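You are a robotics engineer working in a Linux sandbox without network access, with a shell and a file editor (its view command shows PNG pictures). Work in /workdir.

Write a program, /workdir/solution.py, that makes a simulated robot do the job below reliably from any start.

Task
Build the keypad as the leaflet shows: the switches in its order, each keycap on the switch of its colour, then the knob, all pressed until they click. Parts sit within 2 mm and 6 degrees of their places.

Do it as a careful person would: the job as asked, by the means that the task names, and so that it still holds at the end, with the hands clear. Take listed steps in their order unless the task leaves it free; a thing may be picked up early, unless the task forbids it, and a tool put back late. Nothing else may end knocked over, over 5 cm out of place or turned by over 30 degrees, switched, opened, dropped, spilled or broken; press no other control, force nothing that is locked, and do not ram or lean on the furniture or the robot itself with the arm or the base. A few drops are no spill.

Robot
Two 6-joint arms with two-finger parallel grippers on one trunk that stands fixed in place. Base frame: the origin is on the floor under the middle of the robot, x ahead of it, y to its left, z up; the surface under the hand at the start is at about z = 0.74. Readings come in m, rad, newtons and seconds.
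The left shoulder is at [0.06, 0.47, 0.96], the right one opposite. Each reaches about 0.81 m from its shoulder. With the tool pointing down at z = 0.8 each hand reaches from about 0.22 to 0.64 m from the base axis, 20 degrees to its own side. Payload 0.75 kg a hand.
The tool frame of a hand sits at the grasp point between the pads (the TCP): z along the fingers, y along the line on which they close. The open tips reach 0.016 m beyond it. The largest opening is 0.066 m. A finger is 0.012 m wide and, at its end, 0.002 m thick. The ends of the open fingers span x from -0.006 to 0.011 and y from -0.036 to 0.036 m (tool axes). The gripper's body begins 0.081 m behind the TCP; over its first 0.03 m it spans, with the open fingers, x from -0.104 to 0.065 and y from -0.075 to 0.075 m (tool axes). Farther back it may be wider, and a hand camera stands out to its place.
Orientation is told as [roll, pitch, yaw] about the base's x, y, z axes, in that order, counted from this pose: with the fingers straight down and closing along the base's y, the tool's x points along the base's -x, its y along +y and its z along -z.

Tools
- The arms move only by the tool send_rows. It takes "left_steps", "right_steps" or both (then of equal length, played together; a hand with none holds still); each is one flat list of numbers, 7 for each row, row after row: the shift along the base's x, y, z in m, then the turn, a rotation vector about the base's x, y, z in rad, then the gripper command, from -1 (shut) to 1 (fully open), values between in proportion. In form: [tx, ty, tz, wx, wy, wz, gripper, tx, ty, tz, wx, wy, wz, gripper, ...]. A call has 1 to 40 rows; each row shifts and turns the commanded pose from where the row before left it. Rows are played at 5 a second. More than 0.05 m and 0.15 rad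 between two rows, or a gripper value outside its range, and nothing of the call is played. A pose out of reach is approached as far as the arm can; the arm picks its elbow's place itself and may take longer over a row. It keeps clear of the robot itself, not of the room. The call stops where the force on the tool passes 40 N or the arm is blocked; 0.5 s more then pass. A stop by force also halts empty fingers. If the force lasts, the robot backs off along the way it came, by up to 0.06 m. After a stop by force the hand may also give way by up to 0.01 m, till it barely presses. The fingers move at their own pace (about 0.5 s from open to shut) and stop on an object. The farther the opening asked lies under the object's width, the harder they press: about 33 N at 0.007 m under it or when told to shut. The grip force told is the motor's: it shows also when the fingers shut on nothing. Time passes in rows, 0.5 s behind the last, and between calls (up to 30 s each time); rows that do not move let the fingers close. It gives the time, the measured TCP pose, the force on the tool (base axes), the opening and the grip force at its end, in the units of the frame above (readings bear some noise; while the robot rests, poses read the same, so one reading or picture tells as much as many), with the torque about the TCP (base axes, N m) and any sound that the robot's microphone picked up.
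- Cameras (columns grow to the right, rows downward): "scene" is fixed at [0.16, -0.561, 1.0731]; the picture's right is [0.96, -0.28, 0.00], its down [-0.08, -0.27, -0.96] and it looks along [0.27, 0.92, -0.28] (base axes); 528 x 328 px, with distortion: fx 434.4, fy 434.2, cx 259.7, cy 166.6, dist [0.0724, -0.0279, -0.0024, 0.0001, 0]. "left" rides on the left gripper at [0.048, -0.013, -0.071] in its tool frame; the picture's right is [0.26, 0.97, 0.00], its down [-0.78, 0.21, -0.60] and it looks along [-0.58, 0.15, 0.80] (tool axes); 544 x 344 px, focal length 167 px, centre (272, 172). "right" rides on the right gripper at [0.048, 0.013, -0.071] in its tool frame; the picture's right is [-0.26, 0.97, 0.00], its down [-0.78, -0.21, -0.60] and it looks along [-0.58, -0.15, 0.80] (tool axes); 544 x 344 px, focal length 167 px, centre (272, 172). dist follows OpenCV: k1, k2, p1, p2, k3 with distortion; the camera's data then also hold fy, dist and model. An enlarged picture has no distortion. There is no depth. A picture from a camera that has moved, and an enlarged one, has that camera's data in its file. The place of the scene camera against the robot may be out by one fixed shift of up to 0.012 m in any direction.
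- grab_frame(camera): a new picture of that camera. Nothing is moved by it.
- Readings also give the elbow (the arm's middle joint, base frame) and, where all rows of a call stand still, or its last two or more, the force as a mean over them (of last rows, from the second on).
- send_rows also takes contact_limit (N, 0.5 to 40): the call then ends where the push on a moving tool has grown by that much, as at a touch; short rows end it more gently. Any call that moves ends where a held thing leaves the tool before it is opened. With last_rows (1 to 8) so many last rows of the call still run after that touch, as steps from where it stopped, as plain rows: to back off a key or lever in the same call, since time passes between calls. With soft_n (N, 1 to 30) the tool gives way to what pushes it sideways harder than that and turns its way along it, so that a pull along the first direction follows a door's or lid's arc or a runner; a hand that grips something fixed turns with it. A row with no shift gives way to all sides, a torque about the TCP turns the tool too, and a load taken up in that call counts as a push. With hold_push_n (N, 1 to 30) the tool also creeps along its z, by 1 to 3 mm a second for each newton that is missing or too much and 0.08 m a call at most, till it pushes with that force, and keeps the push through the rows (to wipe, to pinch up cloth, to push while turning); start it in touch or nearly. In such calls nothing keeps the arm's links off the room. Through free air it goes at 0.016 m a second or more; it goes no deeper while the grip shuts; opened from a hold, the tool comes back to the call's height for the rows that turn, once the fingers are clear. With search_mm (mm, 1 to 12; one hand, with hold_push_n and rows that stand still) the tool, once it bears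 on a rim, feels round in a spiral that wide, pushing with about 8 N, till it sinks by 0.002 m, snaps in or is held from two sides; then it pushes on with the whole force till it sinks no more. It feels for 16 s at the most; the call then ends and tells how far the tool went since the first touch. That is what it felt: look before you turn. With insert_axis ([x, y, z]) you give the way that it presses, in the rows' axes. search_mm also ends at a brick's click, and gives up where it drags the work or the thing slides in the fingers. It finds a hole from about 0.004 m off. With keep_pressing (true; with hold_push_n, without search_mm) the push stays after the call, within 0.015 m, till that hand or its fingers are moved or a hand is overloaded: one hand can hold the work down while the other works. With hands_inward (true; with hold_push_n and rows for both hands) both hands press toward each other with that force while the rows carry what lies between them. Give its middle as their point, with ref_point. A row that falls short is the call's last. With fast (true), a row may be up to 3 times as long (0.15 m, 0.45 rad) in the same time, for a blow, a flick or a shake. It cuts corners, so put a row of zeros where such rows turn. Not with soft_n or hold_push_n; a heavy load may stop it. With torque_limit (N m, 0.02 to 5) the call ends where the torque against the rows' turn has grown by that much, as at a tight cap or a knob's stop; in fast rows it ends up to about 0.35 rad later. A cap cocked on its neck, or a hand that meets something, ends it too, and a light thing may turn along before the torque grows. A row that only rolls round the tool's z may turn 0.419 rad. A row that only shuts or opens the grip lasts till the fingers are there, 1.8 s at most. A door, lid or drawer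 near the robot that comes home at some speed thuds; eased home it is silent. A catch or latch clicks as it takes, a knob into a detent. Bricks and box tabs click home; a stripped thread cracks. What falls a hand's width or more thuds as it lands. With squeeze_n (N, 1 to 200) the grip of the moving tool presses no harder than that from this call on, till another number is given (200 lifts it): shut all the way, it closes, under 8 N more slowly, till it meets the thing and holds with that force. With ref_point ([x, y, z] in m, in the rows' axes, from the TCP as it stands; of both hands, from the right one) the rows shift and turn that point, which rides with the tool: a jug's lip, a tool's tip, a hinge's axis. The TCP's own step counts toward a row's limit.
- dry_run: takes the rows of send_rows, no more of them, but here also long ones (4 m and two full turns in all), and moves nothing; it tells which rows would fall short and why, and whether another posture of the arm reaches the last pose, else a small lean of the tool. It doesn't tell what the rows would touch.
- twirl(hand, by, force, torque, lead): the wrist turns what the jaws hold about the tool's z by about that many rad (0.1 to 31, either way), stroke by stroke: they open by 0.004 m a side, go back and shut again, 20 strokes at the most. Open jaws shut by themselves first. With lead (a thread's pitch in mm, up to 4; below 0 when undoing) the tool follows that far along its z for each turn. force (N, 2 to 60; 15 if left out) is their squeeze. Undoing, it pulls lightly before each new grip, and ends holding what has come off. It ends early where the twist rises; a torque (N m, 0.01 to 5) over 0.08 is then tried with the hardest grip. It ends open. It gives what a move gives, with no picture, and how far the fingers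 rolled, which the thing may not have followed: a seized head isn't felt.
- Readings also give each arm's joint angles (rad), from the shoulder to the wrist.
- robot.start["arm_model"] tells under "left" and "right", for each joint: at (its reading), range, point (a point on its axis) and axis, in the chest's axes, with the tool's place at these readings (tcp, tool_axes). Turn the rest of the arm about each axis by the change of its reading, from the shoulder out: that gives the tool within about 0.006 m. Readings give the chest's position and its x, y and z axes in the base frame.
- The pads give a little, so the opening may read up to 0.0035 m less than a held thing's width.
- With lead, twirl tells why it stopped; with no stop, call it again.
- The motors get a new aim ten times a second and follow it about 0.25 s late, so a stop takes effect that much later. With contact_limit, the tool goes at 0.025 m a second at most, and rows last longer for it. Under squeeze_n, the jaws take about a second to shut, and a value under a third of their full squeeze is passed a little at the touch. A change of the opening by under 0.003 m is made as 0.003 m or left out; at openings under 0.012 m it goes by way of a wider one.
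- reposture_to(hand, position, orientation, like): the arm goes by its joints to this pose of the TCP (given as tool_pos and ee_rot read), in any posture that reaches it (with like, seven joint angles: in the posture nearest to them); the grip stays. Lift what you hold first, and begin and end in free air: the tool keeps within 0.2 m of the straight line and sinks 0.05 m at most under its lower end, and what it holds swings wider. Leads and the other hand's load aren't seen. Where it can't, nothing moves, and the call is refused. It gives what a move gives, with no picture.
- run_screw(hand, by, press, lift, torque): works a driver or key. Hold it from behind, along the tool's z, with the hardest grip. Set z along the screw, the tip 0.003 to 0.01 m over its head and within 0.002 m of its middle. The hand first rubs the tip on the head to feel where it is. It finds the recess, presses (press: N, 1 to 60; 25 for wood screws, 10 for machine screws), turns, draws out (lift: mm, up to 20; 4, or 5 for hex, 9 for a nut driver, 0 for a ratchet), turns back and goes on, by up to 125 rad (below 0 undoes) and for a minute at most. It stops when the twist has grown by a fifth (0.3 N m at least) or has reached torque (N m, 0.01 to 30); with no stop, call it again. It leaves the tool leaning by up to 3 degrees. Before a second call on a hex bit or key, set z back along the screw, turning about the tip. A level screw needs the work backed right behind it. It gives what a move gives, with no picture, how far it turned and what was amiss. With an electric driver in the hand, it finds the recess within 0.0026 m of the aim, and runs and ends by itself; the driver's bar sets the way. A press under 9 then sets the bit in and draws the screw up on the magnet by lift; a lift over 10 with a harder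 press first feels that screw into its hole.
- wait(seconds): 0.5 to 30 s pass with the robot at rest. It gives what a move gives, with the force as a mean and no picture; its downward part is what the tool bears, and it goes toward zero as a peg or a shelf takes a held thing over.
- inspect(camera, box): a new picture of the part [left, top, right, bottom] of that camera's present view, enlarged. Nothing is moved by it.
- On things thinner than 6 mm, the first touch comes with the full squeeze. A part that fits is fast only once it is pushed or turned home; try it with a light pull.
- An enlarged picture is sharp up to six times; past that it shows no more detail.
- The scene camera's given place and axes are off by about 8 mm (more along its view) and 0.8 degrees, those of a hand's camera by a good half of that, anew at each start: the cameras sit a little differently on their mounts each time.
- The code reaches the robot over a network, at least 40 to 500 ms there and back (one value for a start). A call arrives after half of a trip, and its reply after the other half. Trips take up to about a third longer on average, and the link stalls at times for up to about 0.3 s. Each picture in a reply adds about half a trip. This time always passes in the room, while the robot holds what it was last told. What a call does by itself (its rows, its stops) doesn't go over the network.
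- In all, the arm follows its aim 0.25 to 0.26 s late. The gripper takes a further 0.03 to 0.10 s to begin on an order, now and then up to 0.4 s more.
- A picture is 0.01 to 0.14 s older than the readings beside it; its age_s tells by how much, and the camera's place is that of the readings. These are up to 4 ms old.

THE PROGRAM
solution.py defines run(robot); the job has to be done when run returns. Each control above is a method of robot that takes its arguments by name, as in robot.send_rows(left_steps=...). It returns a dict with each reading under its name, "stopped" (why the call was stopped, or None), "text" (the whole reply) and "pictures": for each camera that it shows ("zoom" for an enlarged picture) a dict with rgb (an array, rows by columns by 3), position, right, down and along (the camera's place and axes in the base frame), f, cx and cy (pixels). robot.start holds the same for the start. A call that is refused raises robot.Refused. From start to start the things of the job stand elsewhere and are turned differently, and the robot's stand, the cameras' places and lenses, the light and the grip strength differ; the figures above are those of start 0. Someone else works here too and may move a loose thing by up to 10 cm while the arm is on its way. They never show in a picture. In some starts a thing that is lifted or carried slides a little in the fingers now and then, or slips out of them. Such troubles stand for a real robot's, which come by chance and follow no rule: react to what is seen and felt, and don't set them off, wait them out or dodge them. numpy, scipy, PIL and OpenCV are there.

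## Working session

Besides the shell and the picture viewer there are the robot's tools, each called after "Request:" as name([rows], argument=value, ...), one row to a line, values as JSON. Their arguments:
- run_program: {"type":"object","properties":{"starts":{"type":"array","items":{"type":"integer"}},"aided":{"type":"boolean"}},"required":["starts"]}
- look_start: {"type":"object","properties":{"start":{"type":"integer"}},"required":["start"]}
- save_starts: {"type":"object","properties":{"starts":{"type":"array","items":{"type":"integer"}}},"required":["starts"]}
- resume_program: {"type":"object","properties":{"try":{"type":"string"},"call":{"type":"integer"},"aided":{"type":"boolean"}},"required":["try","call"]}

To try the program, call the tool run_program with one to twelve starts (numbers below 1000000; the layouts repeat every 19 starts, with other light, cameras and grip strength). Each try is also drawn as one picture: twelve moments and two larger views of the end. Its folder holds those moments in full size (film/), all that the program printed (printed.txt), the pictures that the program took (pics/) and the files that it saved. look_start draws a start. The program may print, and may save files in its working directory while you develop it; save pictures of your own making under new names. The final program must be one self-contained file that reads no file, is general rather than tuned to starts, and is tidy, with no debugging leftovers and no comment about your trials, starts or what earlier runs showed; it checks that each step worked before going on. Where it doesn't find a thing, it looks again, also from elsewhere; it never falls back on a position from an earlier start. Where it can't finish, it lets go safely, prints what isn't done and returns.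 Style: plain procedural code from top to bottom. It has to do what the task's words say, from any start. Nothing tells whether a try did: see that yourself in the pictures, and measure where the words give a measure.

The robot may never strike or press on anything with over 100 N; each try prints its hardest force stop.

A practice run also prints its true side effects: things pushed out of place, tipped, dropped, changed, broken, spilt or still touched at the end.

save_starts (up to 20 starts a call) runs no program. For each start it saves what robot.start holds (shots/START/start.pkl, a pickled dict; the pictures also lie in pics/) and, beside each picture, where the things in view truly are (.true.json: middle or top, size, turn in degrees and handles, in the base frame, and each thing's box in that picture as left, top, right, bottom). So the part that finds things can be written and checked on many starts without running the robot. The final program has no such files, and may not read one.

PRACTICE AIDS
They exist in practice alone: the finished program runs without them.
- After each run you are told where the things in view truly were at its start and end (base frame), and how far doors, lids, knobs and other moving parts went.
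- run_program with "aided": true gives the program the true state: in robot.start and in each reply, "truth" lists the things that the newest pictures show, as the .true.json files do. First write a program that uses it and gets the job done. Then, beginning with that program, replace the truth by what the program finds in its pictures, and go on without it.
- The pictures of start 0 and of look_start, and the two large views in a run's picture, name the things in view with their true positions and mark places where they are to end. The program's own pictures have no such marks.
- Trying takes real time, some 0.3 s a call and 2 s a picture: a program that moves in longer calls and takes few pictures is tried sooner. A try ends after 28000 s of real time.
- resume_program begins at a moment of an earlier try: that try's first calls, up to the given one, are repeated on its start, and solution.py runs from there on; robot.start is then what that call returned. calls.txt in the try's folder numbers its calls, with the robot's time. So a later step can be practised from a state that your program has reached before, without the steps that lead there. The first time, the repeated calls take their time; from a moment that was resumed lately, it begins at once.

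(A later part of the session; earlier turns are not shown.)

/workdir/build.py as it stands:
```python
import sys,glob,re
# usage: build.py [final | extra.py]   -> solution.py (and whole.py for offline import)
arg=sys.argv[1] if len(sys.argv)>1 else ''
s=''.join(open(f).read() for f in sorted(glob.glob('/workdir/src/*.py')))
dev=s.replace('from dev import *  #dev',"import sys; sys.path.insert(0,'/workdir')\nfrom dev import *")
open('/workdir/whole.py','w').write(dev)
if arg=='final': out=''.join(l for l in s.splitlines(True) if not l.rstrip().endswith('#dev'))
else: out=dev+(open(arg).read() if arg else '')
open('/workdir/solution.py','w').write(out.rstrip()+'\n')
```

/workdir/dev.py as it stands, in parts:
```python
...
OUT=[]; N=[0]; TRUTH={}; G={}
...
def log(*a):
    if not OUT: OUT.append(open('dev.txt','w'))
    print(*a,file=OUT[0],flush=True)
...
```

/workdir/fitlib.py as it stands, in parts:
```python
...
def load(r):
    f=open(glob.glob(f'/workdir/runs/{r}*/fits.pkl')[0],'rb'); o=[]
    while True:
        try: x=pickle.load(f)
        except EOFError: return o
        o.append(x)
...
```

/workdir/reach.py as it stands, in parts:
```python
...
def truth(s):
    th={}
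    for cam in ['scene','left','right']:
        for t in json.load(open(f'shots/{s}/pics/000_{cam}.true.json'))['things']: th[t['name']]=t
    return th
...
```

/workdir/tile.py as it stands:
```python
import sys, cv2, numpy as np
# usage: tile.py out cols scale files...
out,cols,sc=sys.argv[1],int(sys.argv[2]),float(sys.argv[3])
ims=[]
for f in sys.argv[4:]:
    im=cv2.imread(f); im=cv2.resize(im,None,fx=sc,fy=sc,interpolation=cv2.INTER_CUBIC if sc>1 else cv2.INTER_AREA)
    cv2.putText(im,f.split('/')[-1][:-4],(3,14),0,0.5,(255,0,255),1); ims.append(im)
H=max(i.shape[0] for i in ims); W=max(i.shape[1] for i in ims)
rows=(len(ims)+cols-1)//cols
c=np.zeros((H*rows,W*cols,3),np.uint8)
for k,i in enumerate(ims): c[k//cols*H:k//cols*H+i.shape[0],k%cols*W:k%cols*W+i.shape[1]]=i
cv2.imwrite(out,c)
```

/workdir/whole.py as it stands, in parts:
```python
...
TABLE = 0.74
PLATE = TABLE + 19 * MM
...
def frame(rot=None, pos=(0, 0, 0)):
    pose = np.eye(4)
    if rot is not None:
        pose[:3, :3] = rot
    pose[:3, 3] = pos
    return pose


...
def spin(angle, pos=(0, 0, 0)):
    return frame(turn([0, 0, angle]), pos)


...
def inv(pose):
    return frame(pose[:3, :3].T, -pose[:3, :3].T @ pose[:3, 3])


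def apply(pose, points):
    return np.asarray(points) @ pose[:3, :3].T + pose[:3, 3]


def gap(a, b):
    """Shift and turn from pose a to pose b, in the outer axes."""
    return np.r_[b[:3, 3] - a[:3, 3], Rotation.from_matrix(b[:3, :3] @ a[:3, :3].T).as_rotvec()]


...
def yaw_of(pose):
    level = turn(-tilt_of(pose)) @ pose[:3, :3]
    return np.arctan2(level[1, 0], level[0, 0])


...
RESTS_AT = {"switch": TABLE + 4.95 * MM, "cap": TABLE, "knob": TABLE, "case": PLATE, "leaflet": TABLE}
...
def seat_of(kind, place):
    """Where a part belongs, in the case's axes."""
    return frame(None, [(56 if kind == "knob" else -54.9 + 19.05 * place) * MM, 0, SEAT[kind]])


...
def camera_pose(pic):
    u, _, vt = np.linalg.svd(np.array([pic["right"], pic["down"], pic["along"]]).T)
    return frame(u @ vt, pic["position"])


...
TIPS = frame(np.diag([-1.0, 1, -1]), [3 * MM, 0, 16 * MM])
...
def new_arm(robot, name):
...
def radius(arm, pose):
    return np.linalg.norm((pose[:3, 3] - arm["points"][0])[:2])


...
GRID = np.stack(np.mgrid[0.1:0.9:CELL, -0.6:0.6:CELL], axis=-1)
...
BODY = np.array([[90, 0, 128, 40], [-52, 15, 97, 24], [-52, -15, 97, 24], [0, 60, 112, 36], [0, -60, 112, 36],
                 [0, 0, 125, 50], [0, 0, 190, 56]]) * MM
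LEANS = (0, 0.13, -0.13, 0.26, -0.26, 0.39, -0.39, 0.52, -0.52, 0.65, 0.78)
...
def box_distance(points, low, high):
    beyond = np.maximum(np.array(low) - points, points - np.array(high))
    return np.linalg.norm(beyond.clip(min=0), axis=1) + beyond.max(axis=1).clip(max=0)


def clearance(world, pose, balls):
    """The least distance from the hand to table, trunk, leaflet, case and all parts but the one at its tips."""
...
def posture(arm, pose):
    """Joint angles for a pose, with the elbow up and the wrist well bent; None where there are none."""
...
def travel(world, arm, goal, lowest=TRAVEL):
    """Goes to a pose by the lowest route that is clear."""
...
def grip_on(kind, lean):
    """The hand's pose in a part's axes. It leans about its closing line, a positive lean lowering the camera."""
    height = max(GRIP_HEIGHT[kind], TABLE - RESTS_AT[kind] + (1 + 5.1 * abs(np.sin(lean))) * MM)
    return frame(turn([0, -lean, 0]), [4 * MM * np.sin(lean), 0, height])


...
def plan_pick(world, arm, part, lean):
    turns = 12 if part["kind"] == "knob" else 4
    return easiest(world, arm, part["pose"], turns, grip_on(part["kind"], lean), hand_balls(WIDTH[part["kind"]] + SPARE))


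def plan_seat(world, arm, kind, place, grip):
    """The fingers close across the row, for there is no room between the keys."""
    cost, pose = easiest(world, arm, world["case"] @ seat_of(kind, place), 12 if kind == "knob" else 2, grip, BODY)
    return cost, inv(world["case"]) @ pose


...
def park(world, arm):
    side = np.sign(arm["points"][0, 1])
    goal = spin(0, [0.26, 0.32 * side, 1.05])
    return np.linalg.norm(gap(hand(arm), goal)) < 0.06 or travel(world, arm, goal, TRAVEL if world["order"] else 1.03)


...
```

View /workdir/tmp/t.png

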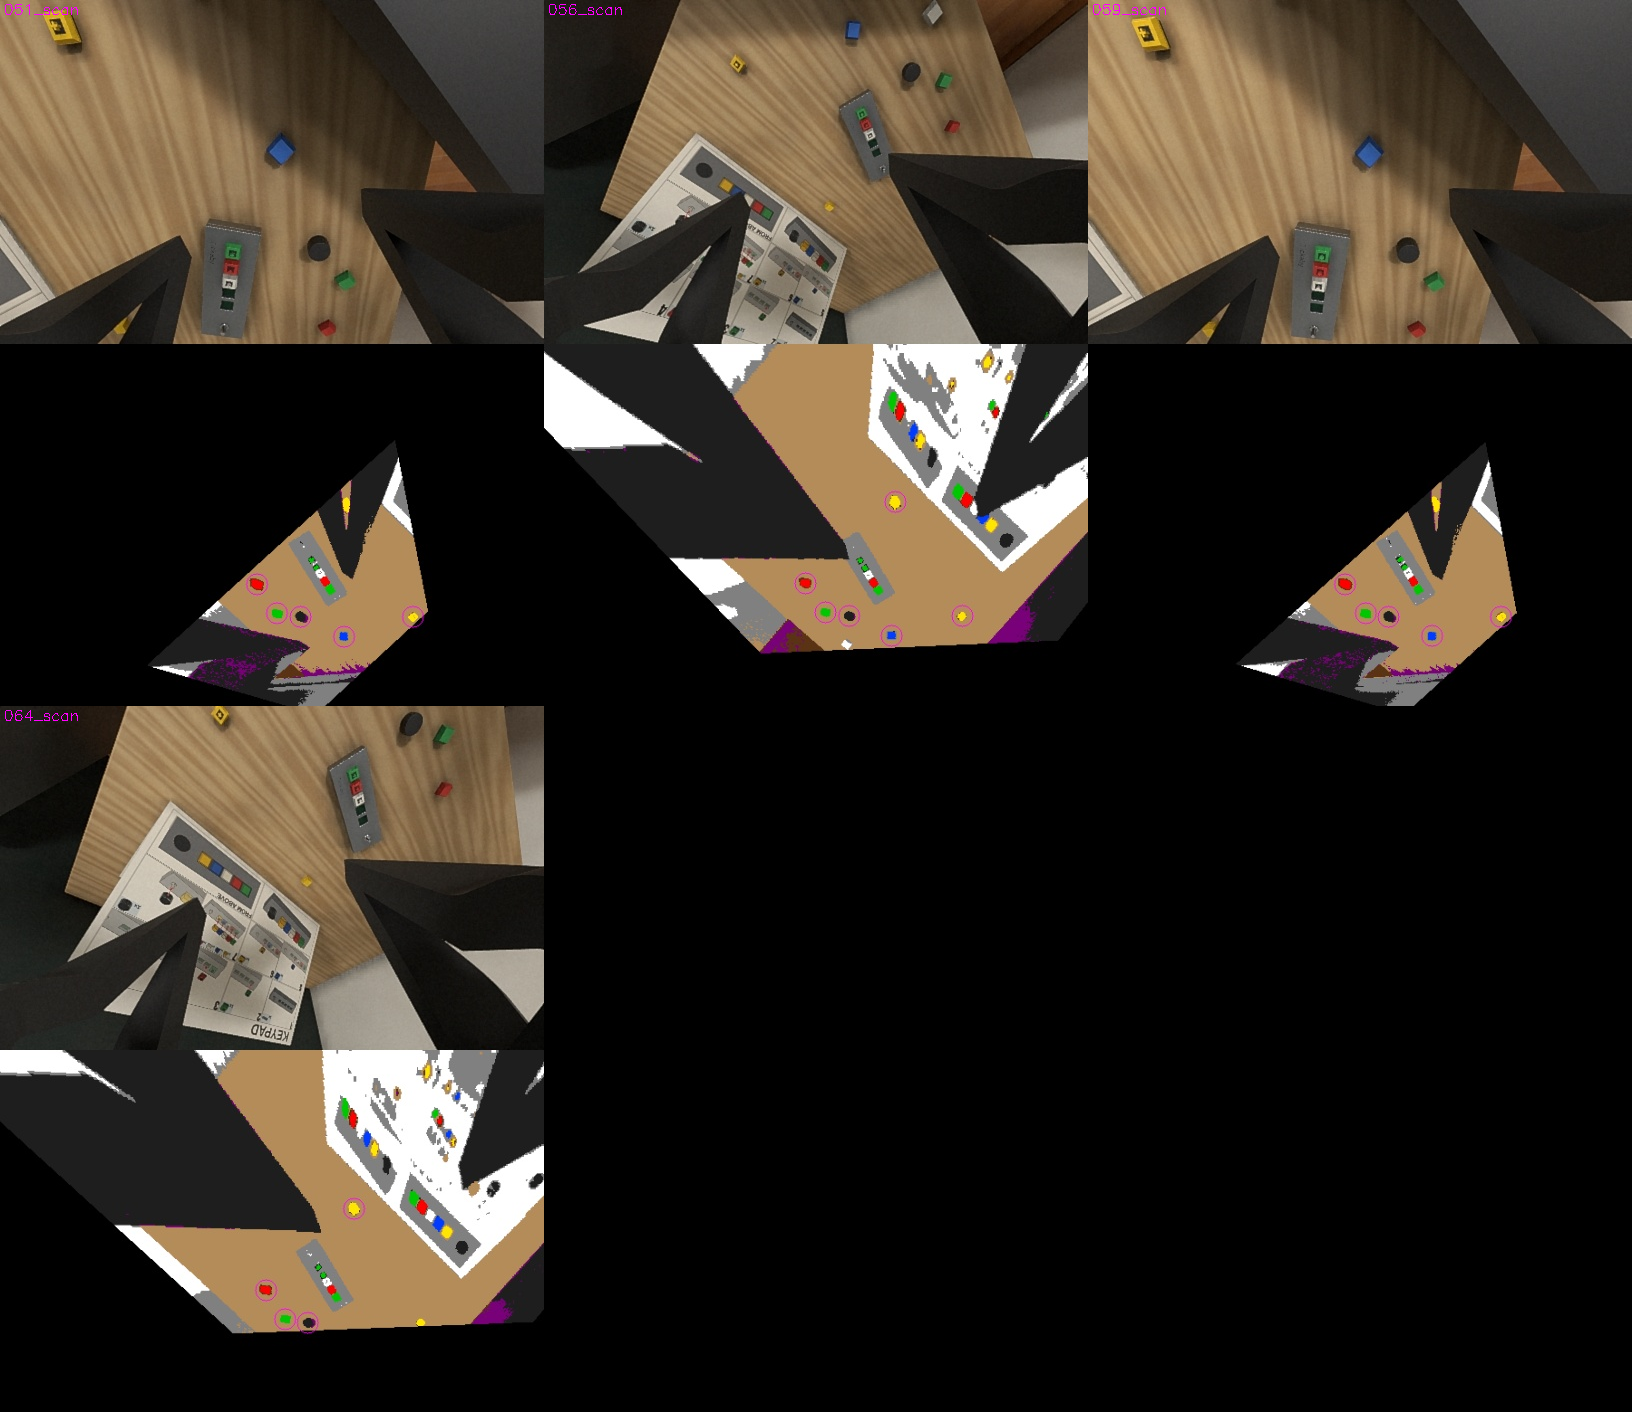

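```bash
cd /workdir && grep -v '^     \[' runs/023_start201/dev.txt | cut -c1-170 | sed -n '/DONE 5/,/ASIDE/p' | head -80
```

```text
DONE 5
LOCATE green cap
  travel left 0.065 [0, 20, 1]
      sweep<travel l t423.8 at [323.4 252.6 897.8] lag [ 1.66  4.31 -3.58 -0.14  0.47  0.53] F [ 4.51 -3.   -0.21] w 66.0
  scan [092] left green(318,230) blue(442,154) white(468,222) black(568,385) | all 6
  fit identify [0.21 0.24 0.16 0.33 0.19 0.26 0.27 0.24 0.82 0.82] vs guess [  0.78  -1.28  -1.12   0.38  -0.02 -14.06] tilt [-2.  -0.2  0. ] -0.3
  PART green cap [318.32 227.45] 58
PICK left direct lean 0 cost 0.01 0.03 radius 0.354
  travel left 0.065 [0, 4, 1]
      sweep<travel l t426.5 at [295.9 226.1 805.1] lag [ 2.32  1.41  3.7  -0.91 -0.53  0.05] F [ 1.6 -1.2  1.9] w 30.0
      sweep<run_in l t428.1 at [298.6 228.7 787.9] lag [-5.59  4.56  0.57  0.06  0.17 -0.09] F [-3.6  3.2  1. ] w 30.0
  fit sight_part [0.82] vs guess [ 0.87  0.44  0.31 -0.83  0.1  -0.66] tilt [-2.3 -0.1  0. ] 0.6
      sweep<run_in l t430.1 at [312.6 227.6 758.9] lag [-5.75  3.52  0.75  0.12  0.14 -0.02] F [-4.1  3.2  1.3] w 30.0
  fit sight_part [0.59] vs guess [-0.57 -0.36 -0.18 -0.75  0.14 -0.31] tilt [-1.5 -0.2  0. ] 0.3
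      creep<<genexpr> l t431.7 at [315.  229.2 751.4] lag [-5.83  4.29  1.25 -0.    0.16 -0.3 ] F [-3.5  2.1  1. ] w 30.0
      creep<<genexpr> l t432.9 at [316.7 228.6 746.3] lag [-6.13  4.42  1.54  0.06  0.25 -0.3 ] F [-4.   2.5  1.8] w 30.0
      creep<<genexpr> l t434.2 at [318.3 228.2 741.4] lag [-6.59  4.1   1.94  0.06  0.25 -0.3 ] F [-3.4  2.5  2.8] w 30.0
  before grip [-0.21 -0.52  0.4   0.66  0.36  0.12] [-3.4  2.5  2.8]
      set_opening<pick l t435.4 at [318.3 227.7 741.2] lag [-6.6   3.68  1.74 -0.04  0.32 -0.47] F [-3.8   2.72  2.6 ] w 16.8
      sweep<rise l t437.5 at [318.2 229.2 768.3] lag [-8.28  6.81 -7.35  0.71  0.77 -0.45] F [-0.2 -0.1 -3.5] w 16.8
  travel left 0.065 [6, 10, 1]
      sweep<travel l t441.7 at [516.1 245.  806.4] lag [-5.71  2.47 -4.09 -0.15  1.42 -0.07] F [-6.92  3.05  0.43] w 16.8
      sweep<run_in l t443.4 at [522.7 244.9 799.6] lag [-5.43 -0.33 -2.23 -0.63  1.3  -0.3 ] F [-1.6  1.7  1.5] w 16.8
  fit sight_held [0.55] vs guess [ 0.17  0.13  0.33 -0.93  0.25  0.11] tilt [-0.8 -0.4  0. ] 0.4
  held [ 0.12  0.19 -1.07 -0.42 -0.86  0.12] width 0.0168
  fit sight_keypad [0.9  0.89 0.9 ] vs guess [-3.17 -1.44 -0.93  0.73  0.51 -0.46] tilt [-0.8 -0.4  0. ] 0.4
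      sweep<run_in l t445.9 at [520.  249.1 782.5] lag [-8.29  1.59 -4.21 -0.53  1.94 -0.09] F [-6.9  3.7  0.8] w 16.8
      creep<<genexpr> l t447.2 at [525.1 246.7 779.9] lag [-7.82  0.47 -3.84 -0.51  1.82 -0.09] F [-7.   3.9  1. ] w 16.8
      creep<<genexpr> l t448.4 at [526.2 247.8 774.9] lag [-7.92 -0.08 -3.48 -0.63  1.8  -0.04] F [-6.4  2.4  1.4] w 16.8
  fit sight_keypad [0.89] vs guess [ 0.2   0.17  0.57  0.04  0.04 -0.05] tilt [-1.5 -0.9  0. ] 0.6
  fit sight_held [0.55] vs guess [-0.1   0.07 -0.3   2.82  0.95  0.15] tilt [-1.5 -0.9  0. ] -0.0
  held [ 0.04  0.11 -1.37 -0.84  2.08  0.28] width 0.0168
  aim miss [ 0.63  0.49  0.   -2.72 -1.48 -0.38]
      sweep<run_in l t450.8 at [526.2 246.5 786.8] lag [-5.   -0.28 -1.62 -0.53  1.36 -0.09] F [-3.7  0.6  2.1] w 16.8
      creep<<genexpr> l t452.0 at [528.5 246.5 782.3] lag [-1.48 -1.76  0.83 -0.83  0.78 -0.09] F [1.1 0.1 1.9] w 16.8
      creep<<genexpr> l t453.2 at [526.2 249.  775.5] lag [-1.96 -1.33  1.49 -0.74  0.92 -0.09] F [ 0.8 -0.9  1.5] w 16.8
  fit sight_keypad [0.89] vs guess [-0.58 -0.07 -0.32  0.03  0.02 -0.07] tilt [-1.5 -0.9  0. ] -0.0
  fit sight_held [0.57] vs guess [-0.03  0.16  0.08  1.31  0.32 -0.09] tilt [-1.6 -0.9  0. ] 0.2
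  held [-0.12  0.11 -1.28 -0.92  3.43  0.17] width 0.0168
  aim miss [-0.06 -1.03  0.   -0.91  0.51  0.06]
      creep<<genexpr> l t455.2 at [525.7 249.5 770.2] lag [-4.3  -0.48  1.74 -0.66  1.11 -0.09] F [-5.8  1.5  5.1] w 16.8
  at rim [-0.94 -1.96  2.93  0.53  1.03  0.02] [-5.8  1.5  5.1]
      creep<lower l t456.2 at [526.5 250.1 767.9] lag [-3.83 -0.    1.94 -0.66  1.11 -0.09] F [-5.2  1.7  6.1] w 16.8
      creep<lower l t457.3 at [526.6 249.8 767.8] lag [-4.06 -0.46  4.33 -0.77  1.09 -0.04] F [-7.3  2.2  8.8] w 16.8
  lowered [-1.04 -1.02  0.53  0.53  0.92  0.07] [-7.3  2.2  8.8]
      press<insert l t458.3 at [526.7 249.8 767.6] lag [-0.98 -1.76  9.37 -1.06  0.42 -0.05] F [-6.9  2.7 13.9] w 16.8
      press<insert l t459.3 at [526.9 249.8 767.5] lag [ 2.12 -3.05 14.5  -1.32 -0.36 -0.05] F [-4.8  1.4 18. ] w 16.8
      press<insert l t460.4 at [526.8 249.5 767.1] lag [ 5.   -4.65 19.34 -1.61 -1.03 -0.06] F [-4.6  2.5 19.5] w 16.8
      press<insert l t461.4 at [526.9 249.7 764.7] lag [ 8.07 -5.75 22.18 -1.9  -1.7  -0.08] F [-3.6  0.  21.9] w 16.8
      press<insert l t462.4 at [527.  249.6 761.1] lag [11.14 -7.15 23.81 -2.19 -2.37 -0.09] F [-1.  -1.3 21.1] w 16.8
      press<insert l t463.5 at [526.3 250.1 759.4] lag [13.47 -7.93 27.35 -2.39 -2.85 -0.1 ] F [ 0.  -0.8 22.1] w 16.8
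      press<insert l t464.5 at [526.2 250.2 759.3] lag [16.34 -9.13 32.49 -2.68 -3.52 -0.11] F [-3.   1.2 26.3] w 16.8
      press<insert l t465.5 at [526.2 250.2 759.3] lag [ 19.31 -10.43  37.72  -2.97  -4.18  -0.12] F [-1.3  0.6 31.1] w 16.8
      press<insert l t466.6 at [526.3 250.3 759.3] lag [ 22.39 -11.63  42.96  -3.25  -4.85  -0.13] F [-3.6  0.1 33.7] w 16.8
      press<insert l t467.6 at [526.3 250.3 759.3] lag [ 24.07 -12.38  45.97  -3.44  -5.12  -0.13] F [-4.7  1.7 35.8] w 16.8
  pressed False [-4.7  1.7 35.8] cmd 38.3
      press<insert l t469.4 at [526.3 249.9 759.3] lag [-4.37 -0.36 -4.17 -0.78  1.14 -0.15] F [ 0.7 -0.5  3.8] w 16.8
  INSERT cap False [-1.19 -1.31 -7.97  0.48  0.92 -0.04]
  travel left 0.065 [7, 1, 1]
      sweep<travel l t472.1 at [513.4 245.4 811.5] lag [ -3.08   5.37 -14.08   0.2    2.22  -0.04] F [ 7.33 -3.41 -1.71] w 16.8
      sweep<run_in l t473.7 at [518.6 244.8 800.5] lag [-5.08  0.44 -1.9  -0.51  1.34 -0.36] F [-4.5  1.2  1.4] w 16.8
  fit sight_held [0.28] vs guess [-2.12  1.11 -2.86 -1.98 -0.23 -0.11] tilt [-1.6 -0.9  0. ] 0.2
  held [-1.78 -1.83 -4.   -1.05  1.44  0.08] width 0.0168
  travel left 0.065 [4, 1, 1]
      sweep<travel l t476.0 at [514.9 246.5 810.6] lag [ -1.22   6.04 -12.51  -0.17   1.98   0.34] F [ 6.98 -3.07 -2.03] w 16.8
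      sweep<run_in l t477.6 at [515.3 243.5 798.3] lag [-7.26  0.76 -2.62 -0.35  1.75  0.06] F [-6.3  3.3  1.7] w 16.8
  fit sight_held [0.29] vs guess [ 1.16 -0.38  2.11  2.15  0.35  0.01] tilt [-1.6 -0.9  0. ] 0.2
  held [ 0.59  1.21  0.78 -0.89  5.61  0.17] width 0.0168
  travel left 0.065 [4, 1, 1]
      sweep<travel l t479.9 at [515.1 245.5 808.3] lag [ -3.87   4.01 -15.49   0.12   2.4   -0.11] F [ 4.08 -1.85 -2.51] w 16.8
      sweep<run_in l t481.6 at [518.  243.4 799.2] lag [-6.47  0.04 -4.59 -0.34  1.77 -0.44] F [-6.4  2.6 -0.3] w 16.8
  fit sight_held [0.28] vs guess [-1.49  1.99 -2.45 -0.12 -0.16 -0.06] tilt [-1.6 -0.9  0. ] 0.2
  held [-2.5  -1.05 -3.55 -0.79  3.28  0.1 ] width 0.0168
  travel left 0.065 [4, 1, 1]
      sweep<travel l t483.8 at [515.2 246.8 812. ] lag [ -2.25   6.01 -13.81  -0.13   2.15   0.26] F [ 7.66 -3.13 -2.46] w 16.8
      sweep<run_in l t485.5 at [516.3 243.3 799. ] lag [-7.23  0.58 -3.22 -0.09  1.67 -0.13] F [-6.3  3.   1. ] w 16.8
  fit sight_held [0.16] vs guess [1.8  1.3  3.92 3.56 0.8  0.4 ] tilt [-1.6 -0.9  0. ] 0.2
  held [-0.86  2.17  2.65 -1.07  7.08  0.55] width 0.0168
  travel left 0.065 [4, 1, 1]
      sweep<travel l t487.8 at [515.7 243.8 810.3] lag [ -3.88   0.87 -14.13  -0.04   2.15  -0.5 ] F [ 6.64 -3.13 -2.09] w 16.8
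```

```bash
cd /workdir && cat > t_plan.py <<'E'
import pickle,numpy as np,sys,json,glob,re
import dev; dev.OUT.append(open('/dev/null','w'))
from whole import *
from reach import truth
class R:
    def __init__(s,n): s.start=pickle.load(open(f'shots/{n}/start.pkl','rb'))
    def grab_frame(s,camera): return s.start
KIND={'switch':'switch','keycap':'cap','knob':'knob'}
def setup(s):
    th=truth(s); r=R(s); arms=[new_arm(r,n) for n in('left','right')]
    c=th['keypad case']; case=spin(np.radians(c['yaw']),[*c['centre'][:2],PLATE])@frame(None,[0,.003,0])
    l=th.get('keypad leaflet')
    leaf=l and spin(np.radians(l['yaw']),[*l['centre'][:2],TABLE])@frame(None,[0,-.0965,0])
    parts=[]
    for n,t in th.items():
        k=KIND.get(n.split()[-1])
        if k and 'speaker' not in n: parts.append(dict(kind=k,colour='black' if k=='knob' else n.split()[0],pose=spin(np.radians(t['yaw']),[*t['centre'][:2],RESTS_AT[k]])))
    w=dict(arms=arms,case=case,leaflet=leaf,order=['green','red','white','blue','yellow'],seated=[],spots=[(p['colour'],np.append(p['pose'][:2,3],TABLE)) for p in parts],table=np.ones(GRID.shape[:2],bool))
    w['main']=min(arms,key=lambda a:radius(a,case))
    return w,parts
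if __name__=='__main__':
  for s in (map(int,sys.argv[1:]) if sys.argv[1:] else range(19)):
    w,parts=setup(s); m=w['main']
    out=[]
    for k,pl in [('cap',0),('cap',4),('knob',0)]:
        c,l=min((plan_seat(w,m,k,pl,grip_on(k,l))[0],l) for l in LEANS)
        out.append(f"{k}{pl} r{radius(m,w['case']@seat_of(k,pl)):.3f} c{c:.2f} l{l}")
    print(s,m['name'],len(parts),'leaflet' if w['leaflet'] is not None else 'NOLEAF',' | '.join(out))
    for p in parts:
        res=[min((plan_pick(w,a,p,l)[0],l) for l in LEANS) for a in w['arms']]
        if min(res)[0]>0.3: print('     ',p['colour'],p['kind'],p['pose'][:2,3],[f"r{radius(a,p['pose']):.3f} c{c:.2f} l{l}" for a,(c,l) in zip(w['arms'],res)])
E
time python3 t_plan.py
```

```text
0 left 11 leaflet cap0 r0.457 c0.02 l0 | cap4 r0.507 c0.02 l0 | knob0 r0.532 c0.00 l0
1 left 11 NOLEAF cap0 r0.562 c0.00 l0 | cap4 r0.497 c0.00 l0 | knob0 r0.469 c0.00 l0
      yellow cap [0.53 0.02] ['r0.649 c0.67 l0.65', 'r0.683 cinf l-0.52']
2 left 11 NOLEAF cap0 r0.566 c0.03 l0 | cap4 r0.603 c0.38 l-0.26 | knob0 r0.622 c0.31 l0.26
      green switch [0.65 0.19] ['r0.658 c0.63 l-0.39', 'r0.886 cinf l-0.52']
      white cap [0.66 0.26] ['r0.630 c0.39 l0.39', 'r0.943 cinf l-0.52']
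      yellow cap [ 0.58 -0.01] ['r0.707 cinf l-0.52', 'r0.695 cinf l-0.52']
3 left 11 NOLEAF cap0 r0.552 c0.03 l0 | cap4 r0.499 c0.03 l0 | knob0 r0.477 c0.00 l0
      green switch [0.58 0.11] ['r0.634 c0.41 l0.39', 'r0.785 cinf l-0.52']
4 left 11 leaflet cap0 r0.517 cinf l-0.52 | cap4 r0.447 cinf l-0.52 | knob0 r0.416 c0.13 l-0.13
5 left 11 leaflet cap0 r0.621 c0.59 l-0.52 | cap4 r0.583 c0.21 l-0.13 | knob0 r0.568 c0.03 l0
      green cap [ 0.54 -0.07] ['r0.725 cinf l-0.52', 'r0.624 c0.41 l-0.39']
      yellow cap [0.62 0.02] ['r0.720 cinf l-0.52', 'r0.744 cinf l-0.52']
6 left 11 leaflet cap0 r0.470 c0.01 l0 | cap4 r0.423 c0.01 l0 | knob0 r0.404 c0.00 l0
      yellow cap [ 0.48 -0.02] ['r0.642 c0.58 l-0.52', 'r0.618 c0.43 l0.39']
7 left 11 leaflet cap0 r0.554 c0.03 l0 | cap4 r0.581 c0.19 l-0.13 | knob0 r0.597 c0.20 l0.13
8 left 11 NOLEAF cap0 r0.480 c0.00 l0 | cap4 r0.415 c0.00 l0 | knob0 r0.387 c0.00 l0
      red switch [0.55 0.07] ['r0.633 c0.40 l0.39', 'r0.732 cinf l-0.52']
9 left 11 leaflet cap0 r0.534 c0.01 l0 | cap4 r0.476 c0.01 l0 | knob0 r0.451 c0.00 l0
      green switch [0.53 0.02] ['r0.650 c0.67 l0.65', 'r0.674 c0.95 l0.78']
10 left 11 leaflet cap0 r0.554 c0.02 l0 | cap4 r0.489 c0.02 l0 | knob0 r0.461 c0.00 l0
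      yellow switch [ 0.53 -0.03] ['r0.687 c0.70 l0.65', 'r0.642 c0.41 l0.39']
      yellow cap [0.6  0.18] ['r0.615 c0.40 l-0.26', 'r0.845 cinf l-0.52']
11 left 11 NOLEAF cap0 r0.519 c0.03 l0 | cap4 r0.568 c0.03 l0 | knob0 r0.592 c0.16 l0.13
      red switch [ 0.58 -0.05] ['r0.733 cinf l-0.52', 'r0.665 c0.83 l0.65']
      yellow cap [ 0.56 -0.01] ['r0.690 c0.75 l0.65', 'r0.676 c0.66 l-0.52']
12 right 11 leaflet cap0 r0.576 c0.13 l0.13 | cap4 r0.530 c0.00 l0 | knob0 r0.512 c0.00 l0
      yellow switch [ 0.57 -0.07] ['r0.747 cinf l-0.52', 'r0.648 c0.46 l0.39']
      black knob [0.49 0.01] ['r0.635 c0.40 l0.39', 'r0.642 c0.41 l0.39']
13 right 10 leaflet cap0 r0.435 c0.00 l0 | cap4 r0.508 c0.00 l0 | knob0 r0.541 c0.00 l0
      white switch [ 0.51 -0.01] ['r0.656 c0.56 l0.52', 'r0.641 c0.40 l0.39']
14 left 11 leaflet cap0 r0.529 c0.01 l0 | cap4 r0.457 c0.01 l0 | knob0 r0.425 c0.00 l0
15 left 11 leaflet cap0 r0.514 c0.03 l0 | cap4 r0.568 c0.03 l0 | knob0 r0.595 c0.19 l0.13
      green cap [ 0.53 -0.  ] ['r0.663 c0.68 l0.39', 'r0.659 c0.55 l0.52']
16 left 11 leaflet cap0 r0.597 c0.27 l0.26 | cap4 r0.544 c0.01 l0 | knob0 r0.522 c0.00 l0
17 right 11 leaflet cap0 r0.562 c0.02 l0 | cap4 r0.488 c0.02 l0 | knob0 r0.455 c0.00 l0
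      red switch [ 0.61 -0.18] ['r0.851 cinf l-0.52', 'r0.618 c0.94 l0.26']
      yellow cap [ 0.49 -0.01] ['r0.646 c0.43 l0.39', 'r0.625 c0.37 l0.26']
      black knob [ 0.59 -0.02] ['r0.716 c1.50 l0.78', 'r0.695 c0.77 l0.65']
18 left 11 NOLEAF cap0 r0.601 c0.26 l0.26 | cap4 r0.544 c0.00 l0 | knob0 r0.519 c0.00 l0
real	0m24.478s
user	0m24.342s
sys	0m0.080s
```

```bash
cd /workdir && grep -h LEAFLET runs/023*/dev.txt; cat > t4.py <<'E'
from t_plan import *
w,parts=setup(4); m=w['main']
print(w['case'][:3,3],np.degrees(yaw_of(w['case'])))
for pl in (0,4):
  for yaw in (0,np.pi):
    for l in (0,.13,-.13,.26,-.26,.39,-.39):
        P=w['case']@seat_of('cap',pl)@spin(yaw)@grip_on('cap',l)
        pts=apply(P,BODY[:,:3]); d=box_distance(pts,(-1,-.6,0),(.16,.6,.87))-BODY[:,3]
        print(pl,yaw,l,P[:3,3].round(3),round(clearance(w,P,BODY),3),d.round(3)*1000,posture(m,P))
E
python3 t4.py; python3 tile.py tmp/t.png 2 1.3 shots/4/pics/000_scene.png shots/4/pics/000_left.png
```

```text
  LEAFLET centre [811.4   95.09] -94.5
  LEAFLET centre [763.74  82.88] -97.6
  LEAFLET centre [783.58 195.94] -79.0
  LEAFLET centre [ 625.37 -344.09] -135.9
[0.23 0.04 0.76] 87.0
0 0 0 [ 0.23 -0.02  0.77] -0.022 [ 40.  29.  59. -22.  95.  24.  56.] [1.23 0.78 1.31 0.   1.05 2.75]
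0 0 0.13 [ 0.23 -0.02  0.77] -0.022 [ 43.  29.  59. -22.  95.  24.  55.] [ 1.25  0.87  1.14 -0.05  1.26  2.79]
0 0 -0.13 [ 0.23 -0.02  0.77] -0.021 [ 38.  30.  60. -21.  96.  25.  56.] [1.21 0.71 1.46 0.07 0.86 2.69]
0 0 0.26 [ 0.23 -0.02  0.77] -0.024 [ 47.  28.  58. -24.  94.  22.  51.] [ 1.27  0.98  0.93 -0.09  1.47  2.81]
0 0 -0.26 [ 0.23 -0.02  0.77] -0.022 [ 37.  31.  61. -22.  97.  25.  54.] [1.19 0.65 1.59 0.18 0.67 2.58]
0 0 0.39 [ 0.23 -0.02  0.77] -0.027 [ 49.  28.  58. -27.  93.  20.  45.] [ 1.28  1.13  0.66 -0.13  1.72  2.81]
0 0 -0.39 [ 0.23 -0.02  0.77] -0.022 [ 38.  32.  62. -22.  97.  25.  50.] [1.16 0.61 1.71 0.36 0.5  2.39]
0 3.141592653589793 0 [ 0.23 -0.02  0.77] -0.022 [ 31.  65.  35.  95. -22.  24.  56.] [ 1.24  0.8   1.27 -0.    1.07 -0.39]
0 3.141592653589793 0.13 [ 0.23 -0.02  0.77] -0.021 [ 36.  65.  35.  96. -21.  25.  56.] [ 1.21  0.72  1.43  0.07  0.88 -0.45]
0 3.141592653589793 -0.13 [ 0.23 -0.02  0.77] -0.022 [ 27.  64.  34.  95. -22.  24.  55.] [ 1.25  0.89  1.1  -0.05  1.28 -0.35]
0 3.141592653589793 0.26 [ 0.23 -0.02  0.77] -0.022 [ 42.  66.  36.  97. -22.  25.  54.] [ 1.19  0.66  1.56  0.17  0.69 -0.55]
0 3.141592653589793 -0.26 [ 0.23 -0.02  0.77] -0.024 [ 25.  64.  34.  94. -24.  22.  51.] [ 1.27  1.01  0.88 -0.09  1.5  -0.33]
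0 3.141592653589793 0.39 [ 0.23 -0.02  0.77] -0.022 [ 46.  66.  37.  97. -22.  25.  50.] [ 1.17  0.62  1.68  0.35  0.51 -0.73]
0 3.141592653589793 -0.39 [ 0.23 -0.02  0.77] -0.027 [ 24.  63.  33.  93. -27.  20.  45.] None
4 0 0 [0.23 0.06 0.77] -0.018 [ 44.  33.  63. -18.  99.  28.  59.] [1.17 0.59 1.69 0.   0.87 2.68]
4 0 0.13 [0.23 0.06 0.77] -0.019 [ 47.  33.  63. -19.  99.  27.  57.] [ 1.19  0.65  1.56 -0.06  1.04  2.74]
4 0 -0.13 [0.23 0.06 0.77] -0.018 [ 42.  34.  64. -18. 100.  29.  59.] [1.14 0.53 1.8  0.1  0.69 2.58]
4 0 0.26 [0.23 0.06 0.77] -0.021 [ 50.  32.  62. -21.  98.  26.  53.] [ 1.21  0.73  1.43 -0.11  1.22  2.78]
4 0 -0.26 [0.23 0.06 0.77] -0.018 [ 41.  35.  65. -18. 101.  29.  57.] [1.1  0.49 1.91 0.26 0.53 2.42]
4 0 0.39 [0.23 0.06 0.77] -0.023 [ 53.  32.  62. -23.  97.  24.  47.] [ 1.23  0.82  1.29 -0.15  1.4   2.8 ]
4 0 -0.39 [0.23 0.06 0.77] -0.018 [ 42.  36.  66. -18. 101.  29.  53.] [1.07 0.46 2.01 0.55 0.39 2.1 ]
4 3.141592653589793 0 [0.23 0.06 0.77] -0.018 [ 35.  69.  39.  99. -18.  28.  59.] [ 1.17  0.6   1.66 -0.    0.88 -0.45]
4 3.141592653589793 0.13 [0.23 0.06 0.77] -0.018 [ 40.  69.  39. 100. -18.  29.  59.] [ 1.14  0.54  1.78  0.09  0.71 -0.55]
4 3.141592653589793 -0.13 [0.23 0.06 0.77] -0.019 [ 31.  68.  38.  99. -19.  27.  57.] [ 1.2   0.67  1.53 -0.06  1.06 -0.39]
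4 3.141592653589793 0.26 [0.23 0.06 0.77] -0.018 [ 45.  70.  40. 101. -18.  29.  57.] [ 1.11  0.5   1.89  0.24  0.54 -0.71]
4 3.141592653589793 -0.26 [0.23 0.06 0.77] -0.021 [ 29.  68.  38.  98. -21.  26.  53.] [ 1.22  0.75  1.4  -0.11  1.24 -0.36]
4 3.141592653589793 0.39 [0.23 0.06 0.77] -0.018 [ 50.  70.  41. 101. -18.  29.  53.] [ 1.08  0.47  1.99  0.53  0.4  -1.  ]
4 3.141592653589793 -0.39 [0.23 0.06 0.77] -0.023 [ 28.  67.  37.  97. -23.  24.  47.] [ 1.24  0.84  1.25 -0.15  1.42 -0.34]
```

View /workdir/tmp/t.png

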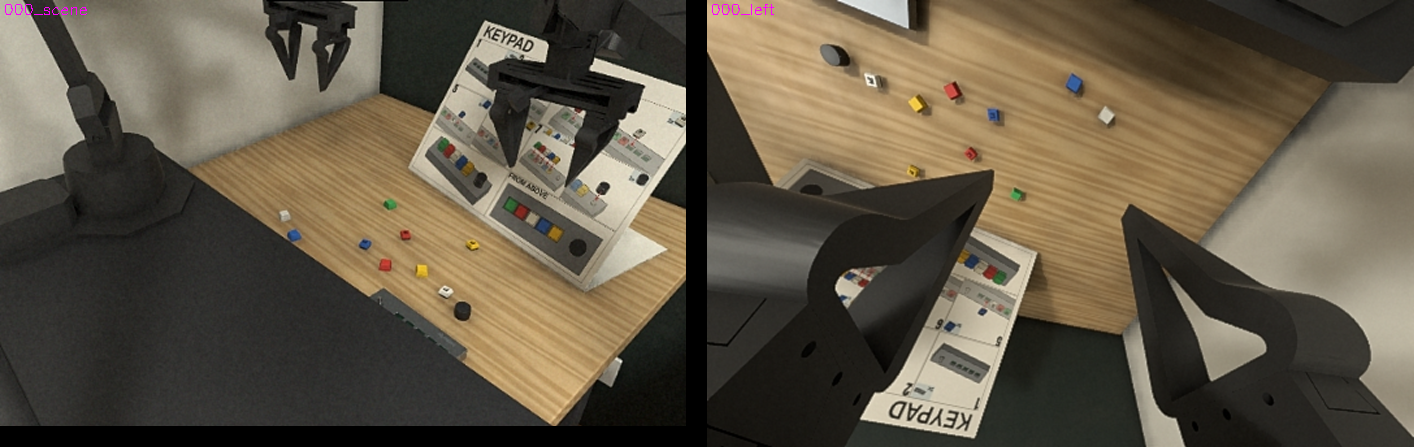

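```bash
cd /workdir && python3 - <<'E'
import pickle,cv2,numpy as np,glob
from whole import *
fs=sorted(glob.glob('runs/020*/survey.pkl')); print(fs)
d=pickle.load(open(fs[0],'rb')); print(type(d), d.keys() if isinstance(d,dict) else len(d))
E
sed -n 1,30p t_find.py; ls runs/022_start0 | head -20; ls runs/022_start0/pics | head
```

```text
['runs/020_start100/survey.pkl', 'runs/020_start101/survey.pkl', 'runs/020_start102/survey.pkl', 'runs/020_start103/survey.pkl', 'runs/020_start104/survey.pkl', 'runs/020_start108/survey.pkl', 'runs/020_start109/survey.pkl', 'runs/020_start112/survey.pkl']
<class 'dict'> dict_keys(['shots', 'truth'])
import pickle,cv2,numpy as np, whole as S,glob,time,sys
S.log=lambda *a: L.append(' '.join(map(str,a)))
COL=dict(shown=(120,0,120),wood=(90,140,180),floor=(20,50,90),neutral=(128,128,128),green=(0,200,0),red=(0,0,255),blue=(255,60,0),yellow=(0,230,255),white=(255,255,255),black=(30,30,30))
ims=[]
for f in sorted(glob.glob('runs/020*/survey.pkl')):
    d=pickle.load(open(f,'rb')); T=d['truth']; print(f[9:18],T['keypad case']['centre'][:2],T['keypad case']['yaw'],T['keypad leaflet']['yaw'])
    for i,x in enumerate(d['shots']):
        if i%3: continue
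        L=[]; p=x['pic']; p['smooth']=S.blur(p['rgb'],.7); C=S.camera_pose(p); t=time.time()
        m=S.colour_masks(p); v=S.top_view(p,C,m,.748); sp=S.find_spots(v); t1=time.time(); c=S.find_case(p,C,m)
        bad=[(c_,q[:2].round(2)) for c_,q in sp if not any((c_ in n or (c_=='black' and 'knob' in n)) and np.linalg.norm(q[:2]-t_['centre'][:2])<.06 for n,t_ in T.items())]
        print('  ',i,len(sp),'bad',bad,*L,round(t1-t,2),round(time.time()-t1,2))
        im=np.zeros(v['wood'].shape+(3,),np.uint8)
        for k,c_ in COL.items(): im[v[k]>0]=c_
        for c_,q in sp: cv2.circle(im,(int((q[1]+.6)/.002),int((q[0]-.1)/.002)),12,(255,0,255),1)
        ims.append(im[::-1,::-1])
cv2.imwrite('tmp/t.png',cv2.resize(np.vstack([np.hstack(ims[i:i+4]) for i in (4,8,24)]),None,fx=.8,fy=.8,interpolation=cv2.INTER_AREA))
001_scan.jpg
002_read_leaflet.jpg
003_scan.jpg
004_scan.jpg
005_scan.jpg
006_scan.jpg
007_scan.jpg
008_fingers.jpg
009_scan.jpg
010_locate_case.jpg
011_scan.jpg
012_identify.jpg
013_scan.jpg
014_identify.jpg
015_sight_part.jpg
016_sight_part.jpg
017_sight_held.jpg
018_sight_keypad.jpg
018_sight_keypad1.jpg
019_scan.jpg
000_left.json
000_left.png
000_right.json
000_right.png
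000_scene.json
000_scene.png
001_left.json
001_left.png
002_right.json
002_right.png
```

```bash
cd /workdir && python3 - <<'E'
import pickle,cv2,numpy as np,glob
from whole import *
st=pickle.load(open('shots/4/start.pkl','rb')); p=st['pictures']['scene']; C=camera_pose(p)
for uv in [(190/1.3,170/1.3),(370/1.3,303/1.3),(540/1.3,425/1.3)]:
    d=C[:3,:3]@np.array([(uv[0]-p['cx'])/p['f'],(uv[1]-p['cy'])/p['f'],1])
    print([ (C[:3,3]+d*(z-C[2,3])/d[2]).round(3) for z in (.78,.82,.86)])
E
cat > exp3.py <<'E'

def run(robot):
    arm=new_arm(robot,'left'); r=new_arm(robot,'right')
    world = {"arms": [arm,r], "main": None, "case": None, "leaflet": None, "order": None, "seated": [], "spots": [], "table": np.zeros(GRID.shape[:2], bool)}
    park(world,r)
    travel(world,arm,spin(0,[.3,.02,.93]),.93)
    for yaw in (0,-np.pi/2):
      for z in (.745,.76,.78):
        for x in (.26,.24,.23,.22,.21,.2,.19,.18):
            aims=[spin(yaw,[.3,.02,.93]),spin(yaw,[.3,.02,z]),spin(yaw,[x,.02,z])]
            rows=[[*gap(a @ inv(TIPS), b @ inv(TIPS)),0] for a,b in zip([arm['aim']]+aims,aims)]
            t=robot.dry_run(left_steps=[float(v) for row in rows for v in row])['text']
            log(yaw,z,x,t[:330].replace('\n',' / '))
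    for x in (.24,.3):
        travel(world,arm,spin(0,[x,.02,1.0]),1.0); robot.grab_frame(camera='left'); robot.grab_frame(camera='scene')
E
python3 build.py exp3.py
```

```text
[array([0.21, 0.59, 0.78]), array([0.18, 0.53, 0.82]), array([0.15, 0.46, 0.86])]
[array([0.21, 0.1 , 0.78]), array([0.18, 0.07, 0.82]), array([0.15, 0.04, 0.86])]
[array([ 0.21, -0.16,  0.78]), array([ 0.18, -0.17,  0.82]), array([ 0.15, -0.18,  0.86])]
```

Request:
run_program(starts=[4])

```text
start 4: the program ran to its end; ended at 16 s after 58 calls; force stops 0; side effects: none; picture: runs/024_start4/film.png
truly, at the start (base frame, m): keypad case middle [0.237, 0.037, 0.756], turned 87.0 degrees; green key switch middle [0.23, -0.077, 0.748], turned -166.0 degrees; green keycap middle [0.449, 0.266, 0.746], turned 75.0 degrees; red key switch middle [0.398, 0.185, 0.748], turned -36.0 degrees; red keycap middle [0.318, 0.156, 0.746], turned -53.0 degrees; white key switch middle [0.336, 0.053, 0.748], turned -85.0 degrees; white keycap middle [0.288, 0.369, 0.746], turned 161.0 degrees; blue key switch middle [0.332, 0.214, 0.748], turned 105.0 degrees; blue keycap middle [0.264, 0.313, 0.746], turned -103.0 degrees; yellow key switch middle [0.456, 0.093, 0.748], turned 72.0 degrees; yellow keycap middle [0.348, 0.108, 0.746], turned -47.0 degrees; keypad knob middle [0.32, 0.012, 0.748], turned 66.0 degrees; keypad leaflet middle [0.622, 0.106, 0.873], turned -102.0 degrees
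truly, at the end (base frame, m): keypad case middle [0.237, 0.037, 0.756], turned 87.0 degrees; green key switch middle [0.23, -0.077, 0.748], turned -166.0 degrees; green keycap middle [0.449, 0.266, 0.746], turned 75.0 degrees; red key switch middle [0.398, 0.185, 0.748], turned -36.0 degrees; red keycap middle [0.318, 0.156, 0.746], turned -53.0 degrees; white key switch middle [0.336, 0.053, 0.748], turned -85.0 degrees; white keycap middle [0.288, 0.369, 0.746], turned 161.0 degrees; blue key switch middle [0.332, 0.214, 0.748], turned 105.0 degrees; blue keycap middle [0.264, 0.313, 0.746], turned -103.0 degrees; yellow key switch middle [0.456, 0.093, 0.748], turned 72.0 degrees; yellow keycap middle [0.348, 0.108, 0.746], turned -47.0 degrees; keypad knob middle [0.32, 0.012, 0.748], turned 66.0 degrees; speaker volume knob middle [0.525, -0.495, 0.91], turned to 0.0 degrees (shut 0.0, open 270.0); keypad leaflet middle [0.622, 0.106, 0.873], turned -102.0 degrees; black speaker middle [0.522, -0.545, 0.825], turned -93.0 degrees
truly, parts that move: speaker volume knob turns from 0 (shut) to 270 (open) degrees: 0 at the start, 0 to 0 on the way, 0 at the end
```

```bash
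cd /workdir && grep -v '^   ' runs/024_start4/dev.txt | cut -c1-260 | awk '{k=$4 $5 $6 $7 $8 $9 $10; if(k!=l)print; l=k}'; ls runs/024_start4/pics; python3 tile.py tmp/t.png 2 1.3 $(ls runs/024_start4/pics/*.png | tail -4)
```

```text
  travel right 0.29 [4, 15, 1]
  travel left 0.19 [0, 11, 1]
0 0.745 0.26 every row is in reach
0 0.745 0.22 left hand would fall short: row 3 (row 3: the arm would meet the robot's body; short by 0.01 m and 0.0 rad; no clear posture reaches the last pose from here; it does with the tool turned by [-0.192, 0.192, 0.0] rad about the base axes)
0 0.76 0.26 every row is in reach
0 0.76 0.2 left hand would fall short: row 3 (row 3: the arm would meet the robot's body; short by 0.003 m and 0.0 rad; no clear posture reaches the last pose from here; it does with the tool turned by [-0.192, 0.192, 0.0] rad about the base axes)
0 0.78 0.26 every row is in reach
0 0.78 0.18 left hand would fall short: row 3 (row 3: the arm would meet the robot's body; short by 0.013 m and 0.0 rad; no clear posture reaches the last pose from here)
-1.5707963267948966 0.745 0.26 every row is in reach
-1.5707963267948966 0.745 0.23 left hand would fall short: row 3 (row 3: the arm would meet the robot's body; short by 0.006 m and 0.0 rad; no clear posture reaches the last pose from here; it does with the tool turned by [0.0, 0.262, 0.0] rad about the base a
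-1.5707963267948966 0.76 0.26 every row is in reach
-1.5707963267948966 0.76 0.23 left hand would fall short: row 3 (row 3: the arm would meet the robot's body; short by 0.004 m and 0.0 rad; no clear posture reaches the last pose from here; it does with the tool turned by [0.0, 0.262, 0.0] rad about the base ax
-1.5707963267948966 0.78 0.26 every row is in reach
-1.5707963267948966 0.78 0.22 left hand would fall short: row 3 (row 3: the arm would meet the robot's body; short by 0.011 m and 0.0 rad; no clear posture reaches the last pose from here; it does with the tool turned by [0.0, 0.524, 0.0] rad about the base ax
  travel left 0.26 [10, 3, 1]
  travel left 0.26 [0, 2, 1]
000_left.json
000_left.png
000_right.json
000_right.png
000_scene.json
000_scene.png
001_left.json
001_left.png
002_right.json
002_right.png
056_left.json
056_left.png
057_scene.json
057_scene.png
059_left.json
059_left.png
060_scene.json
060_scene.png
```

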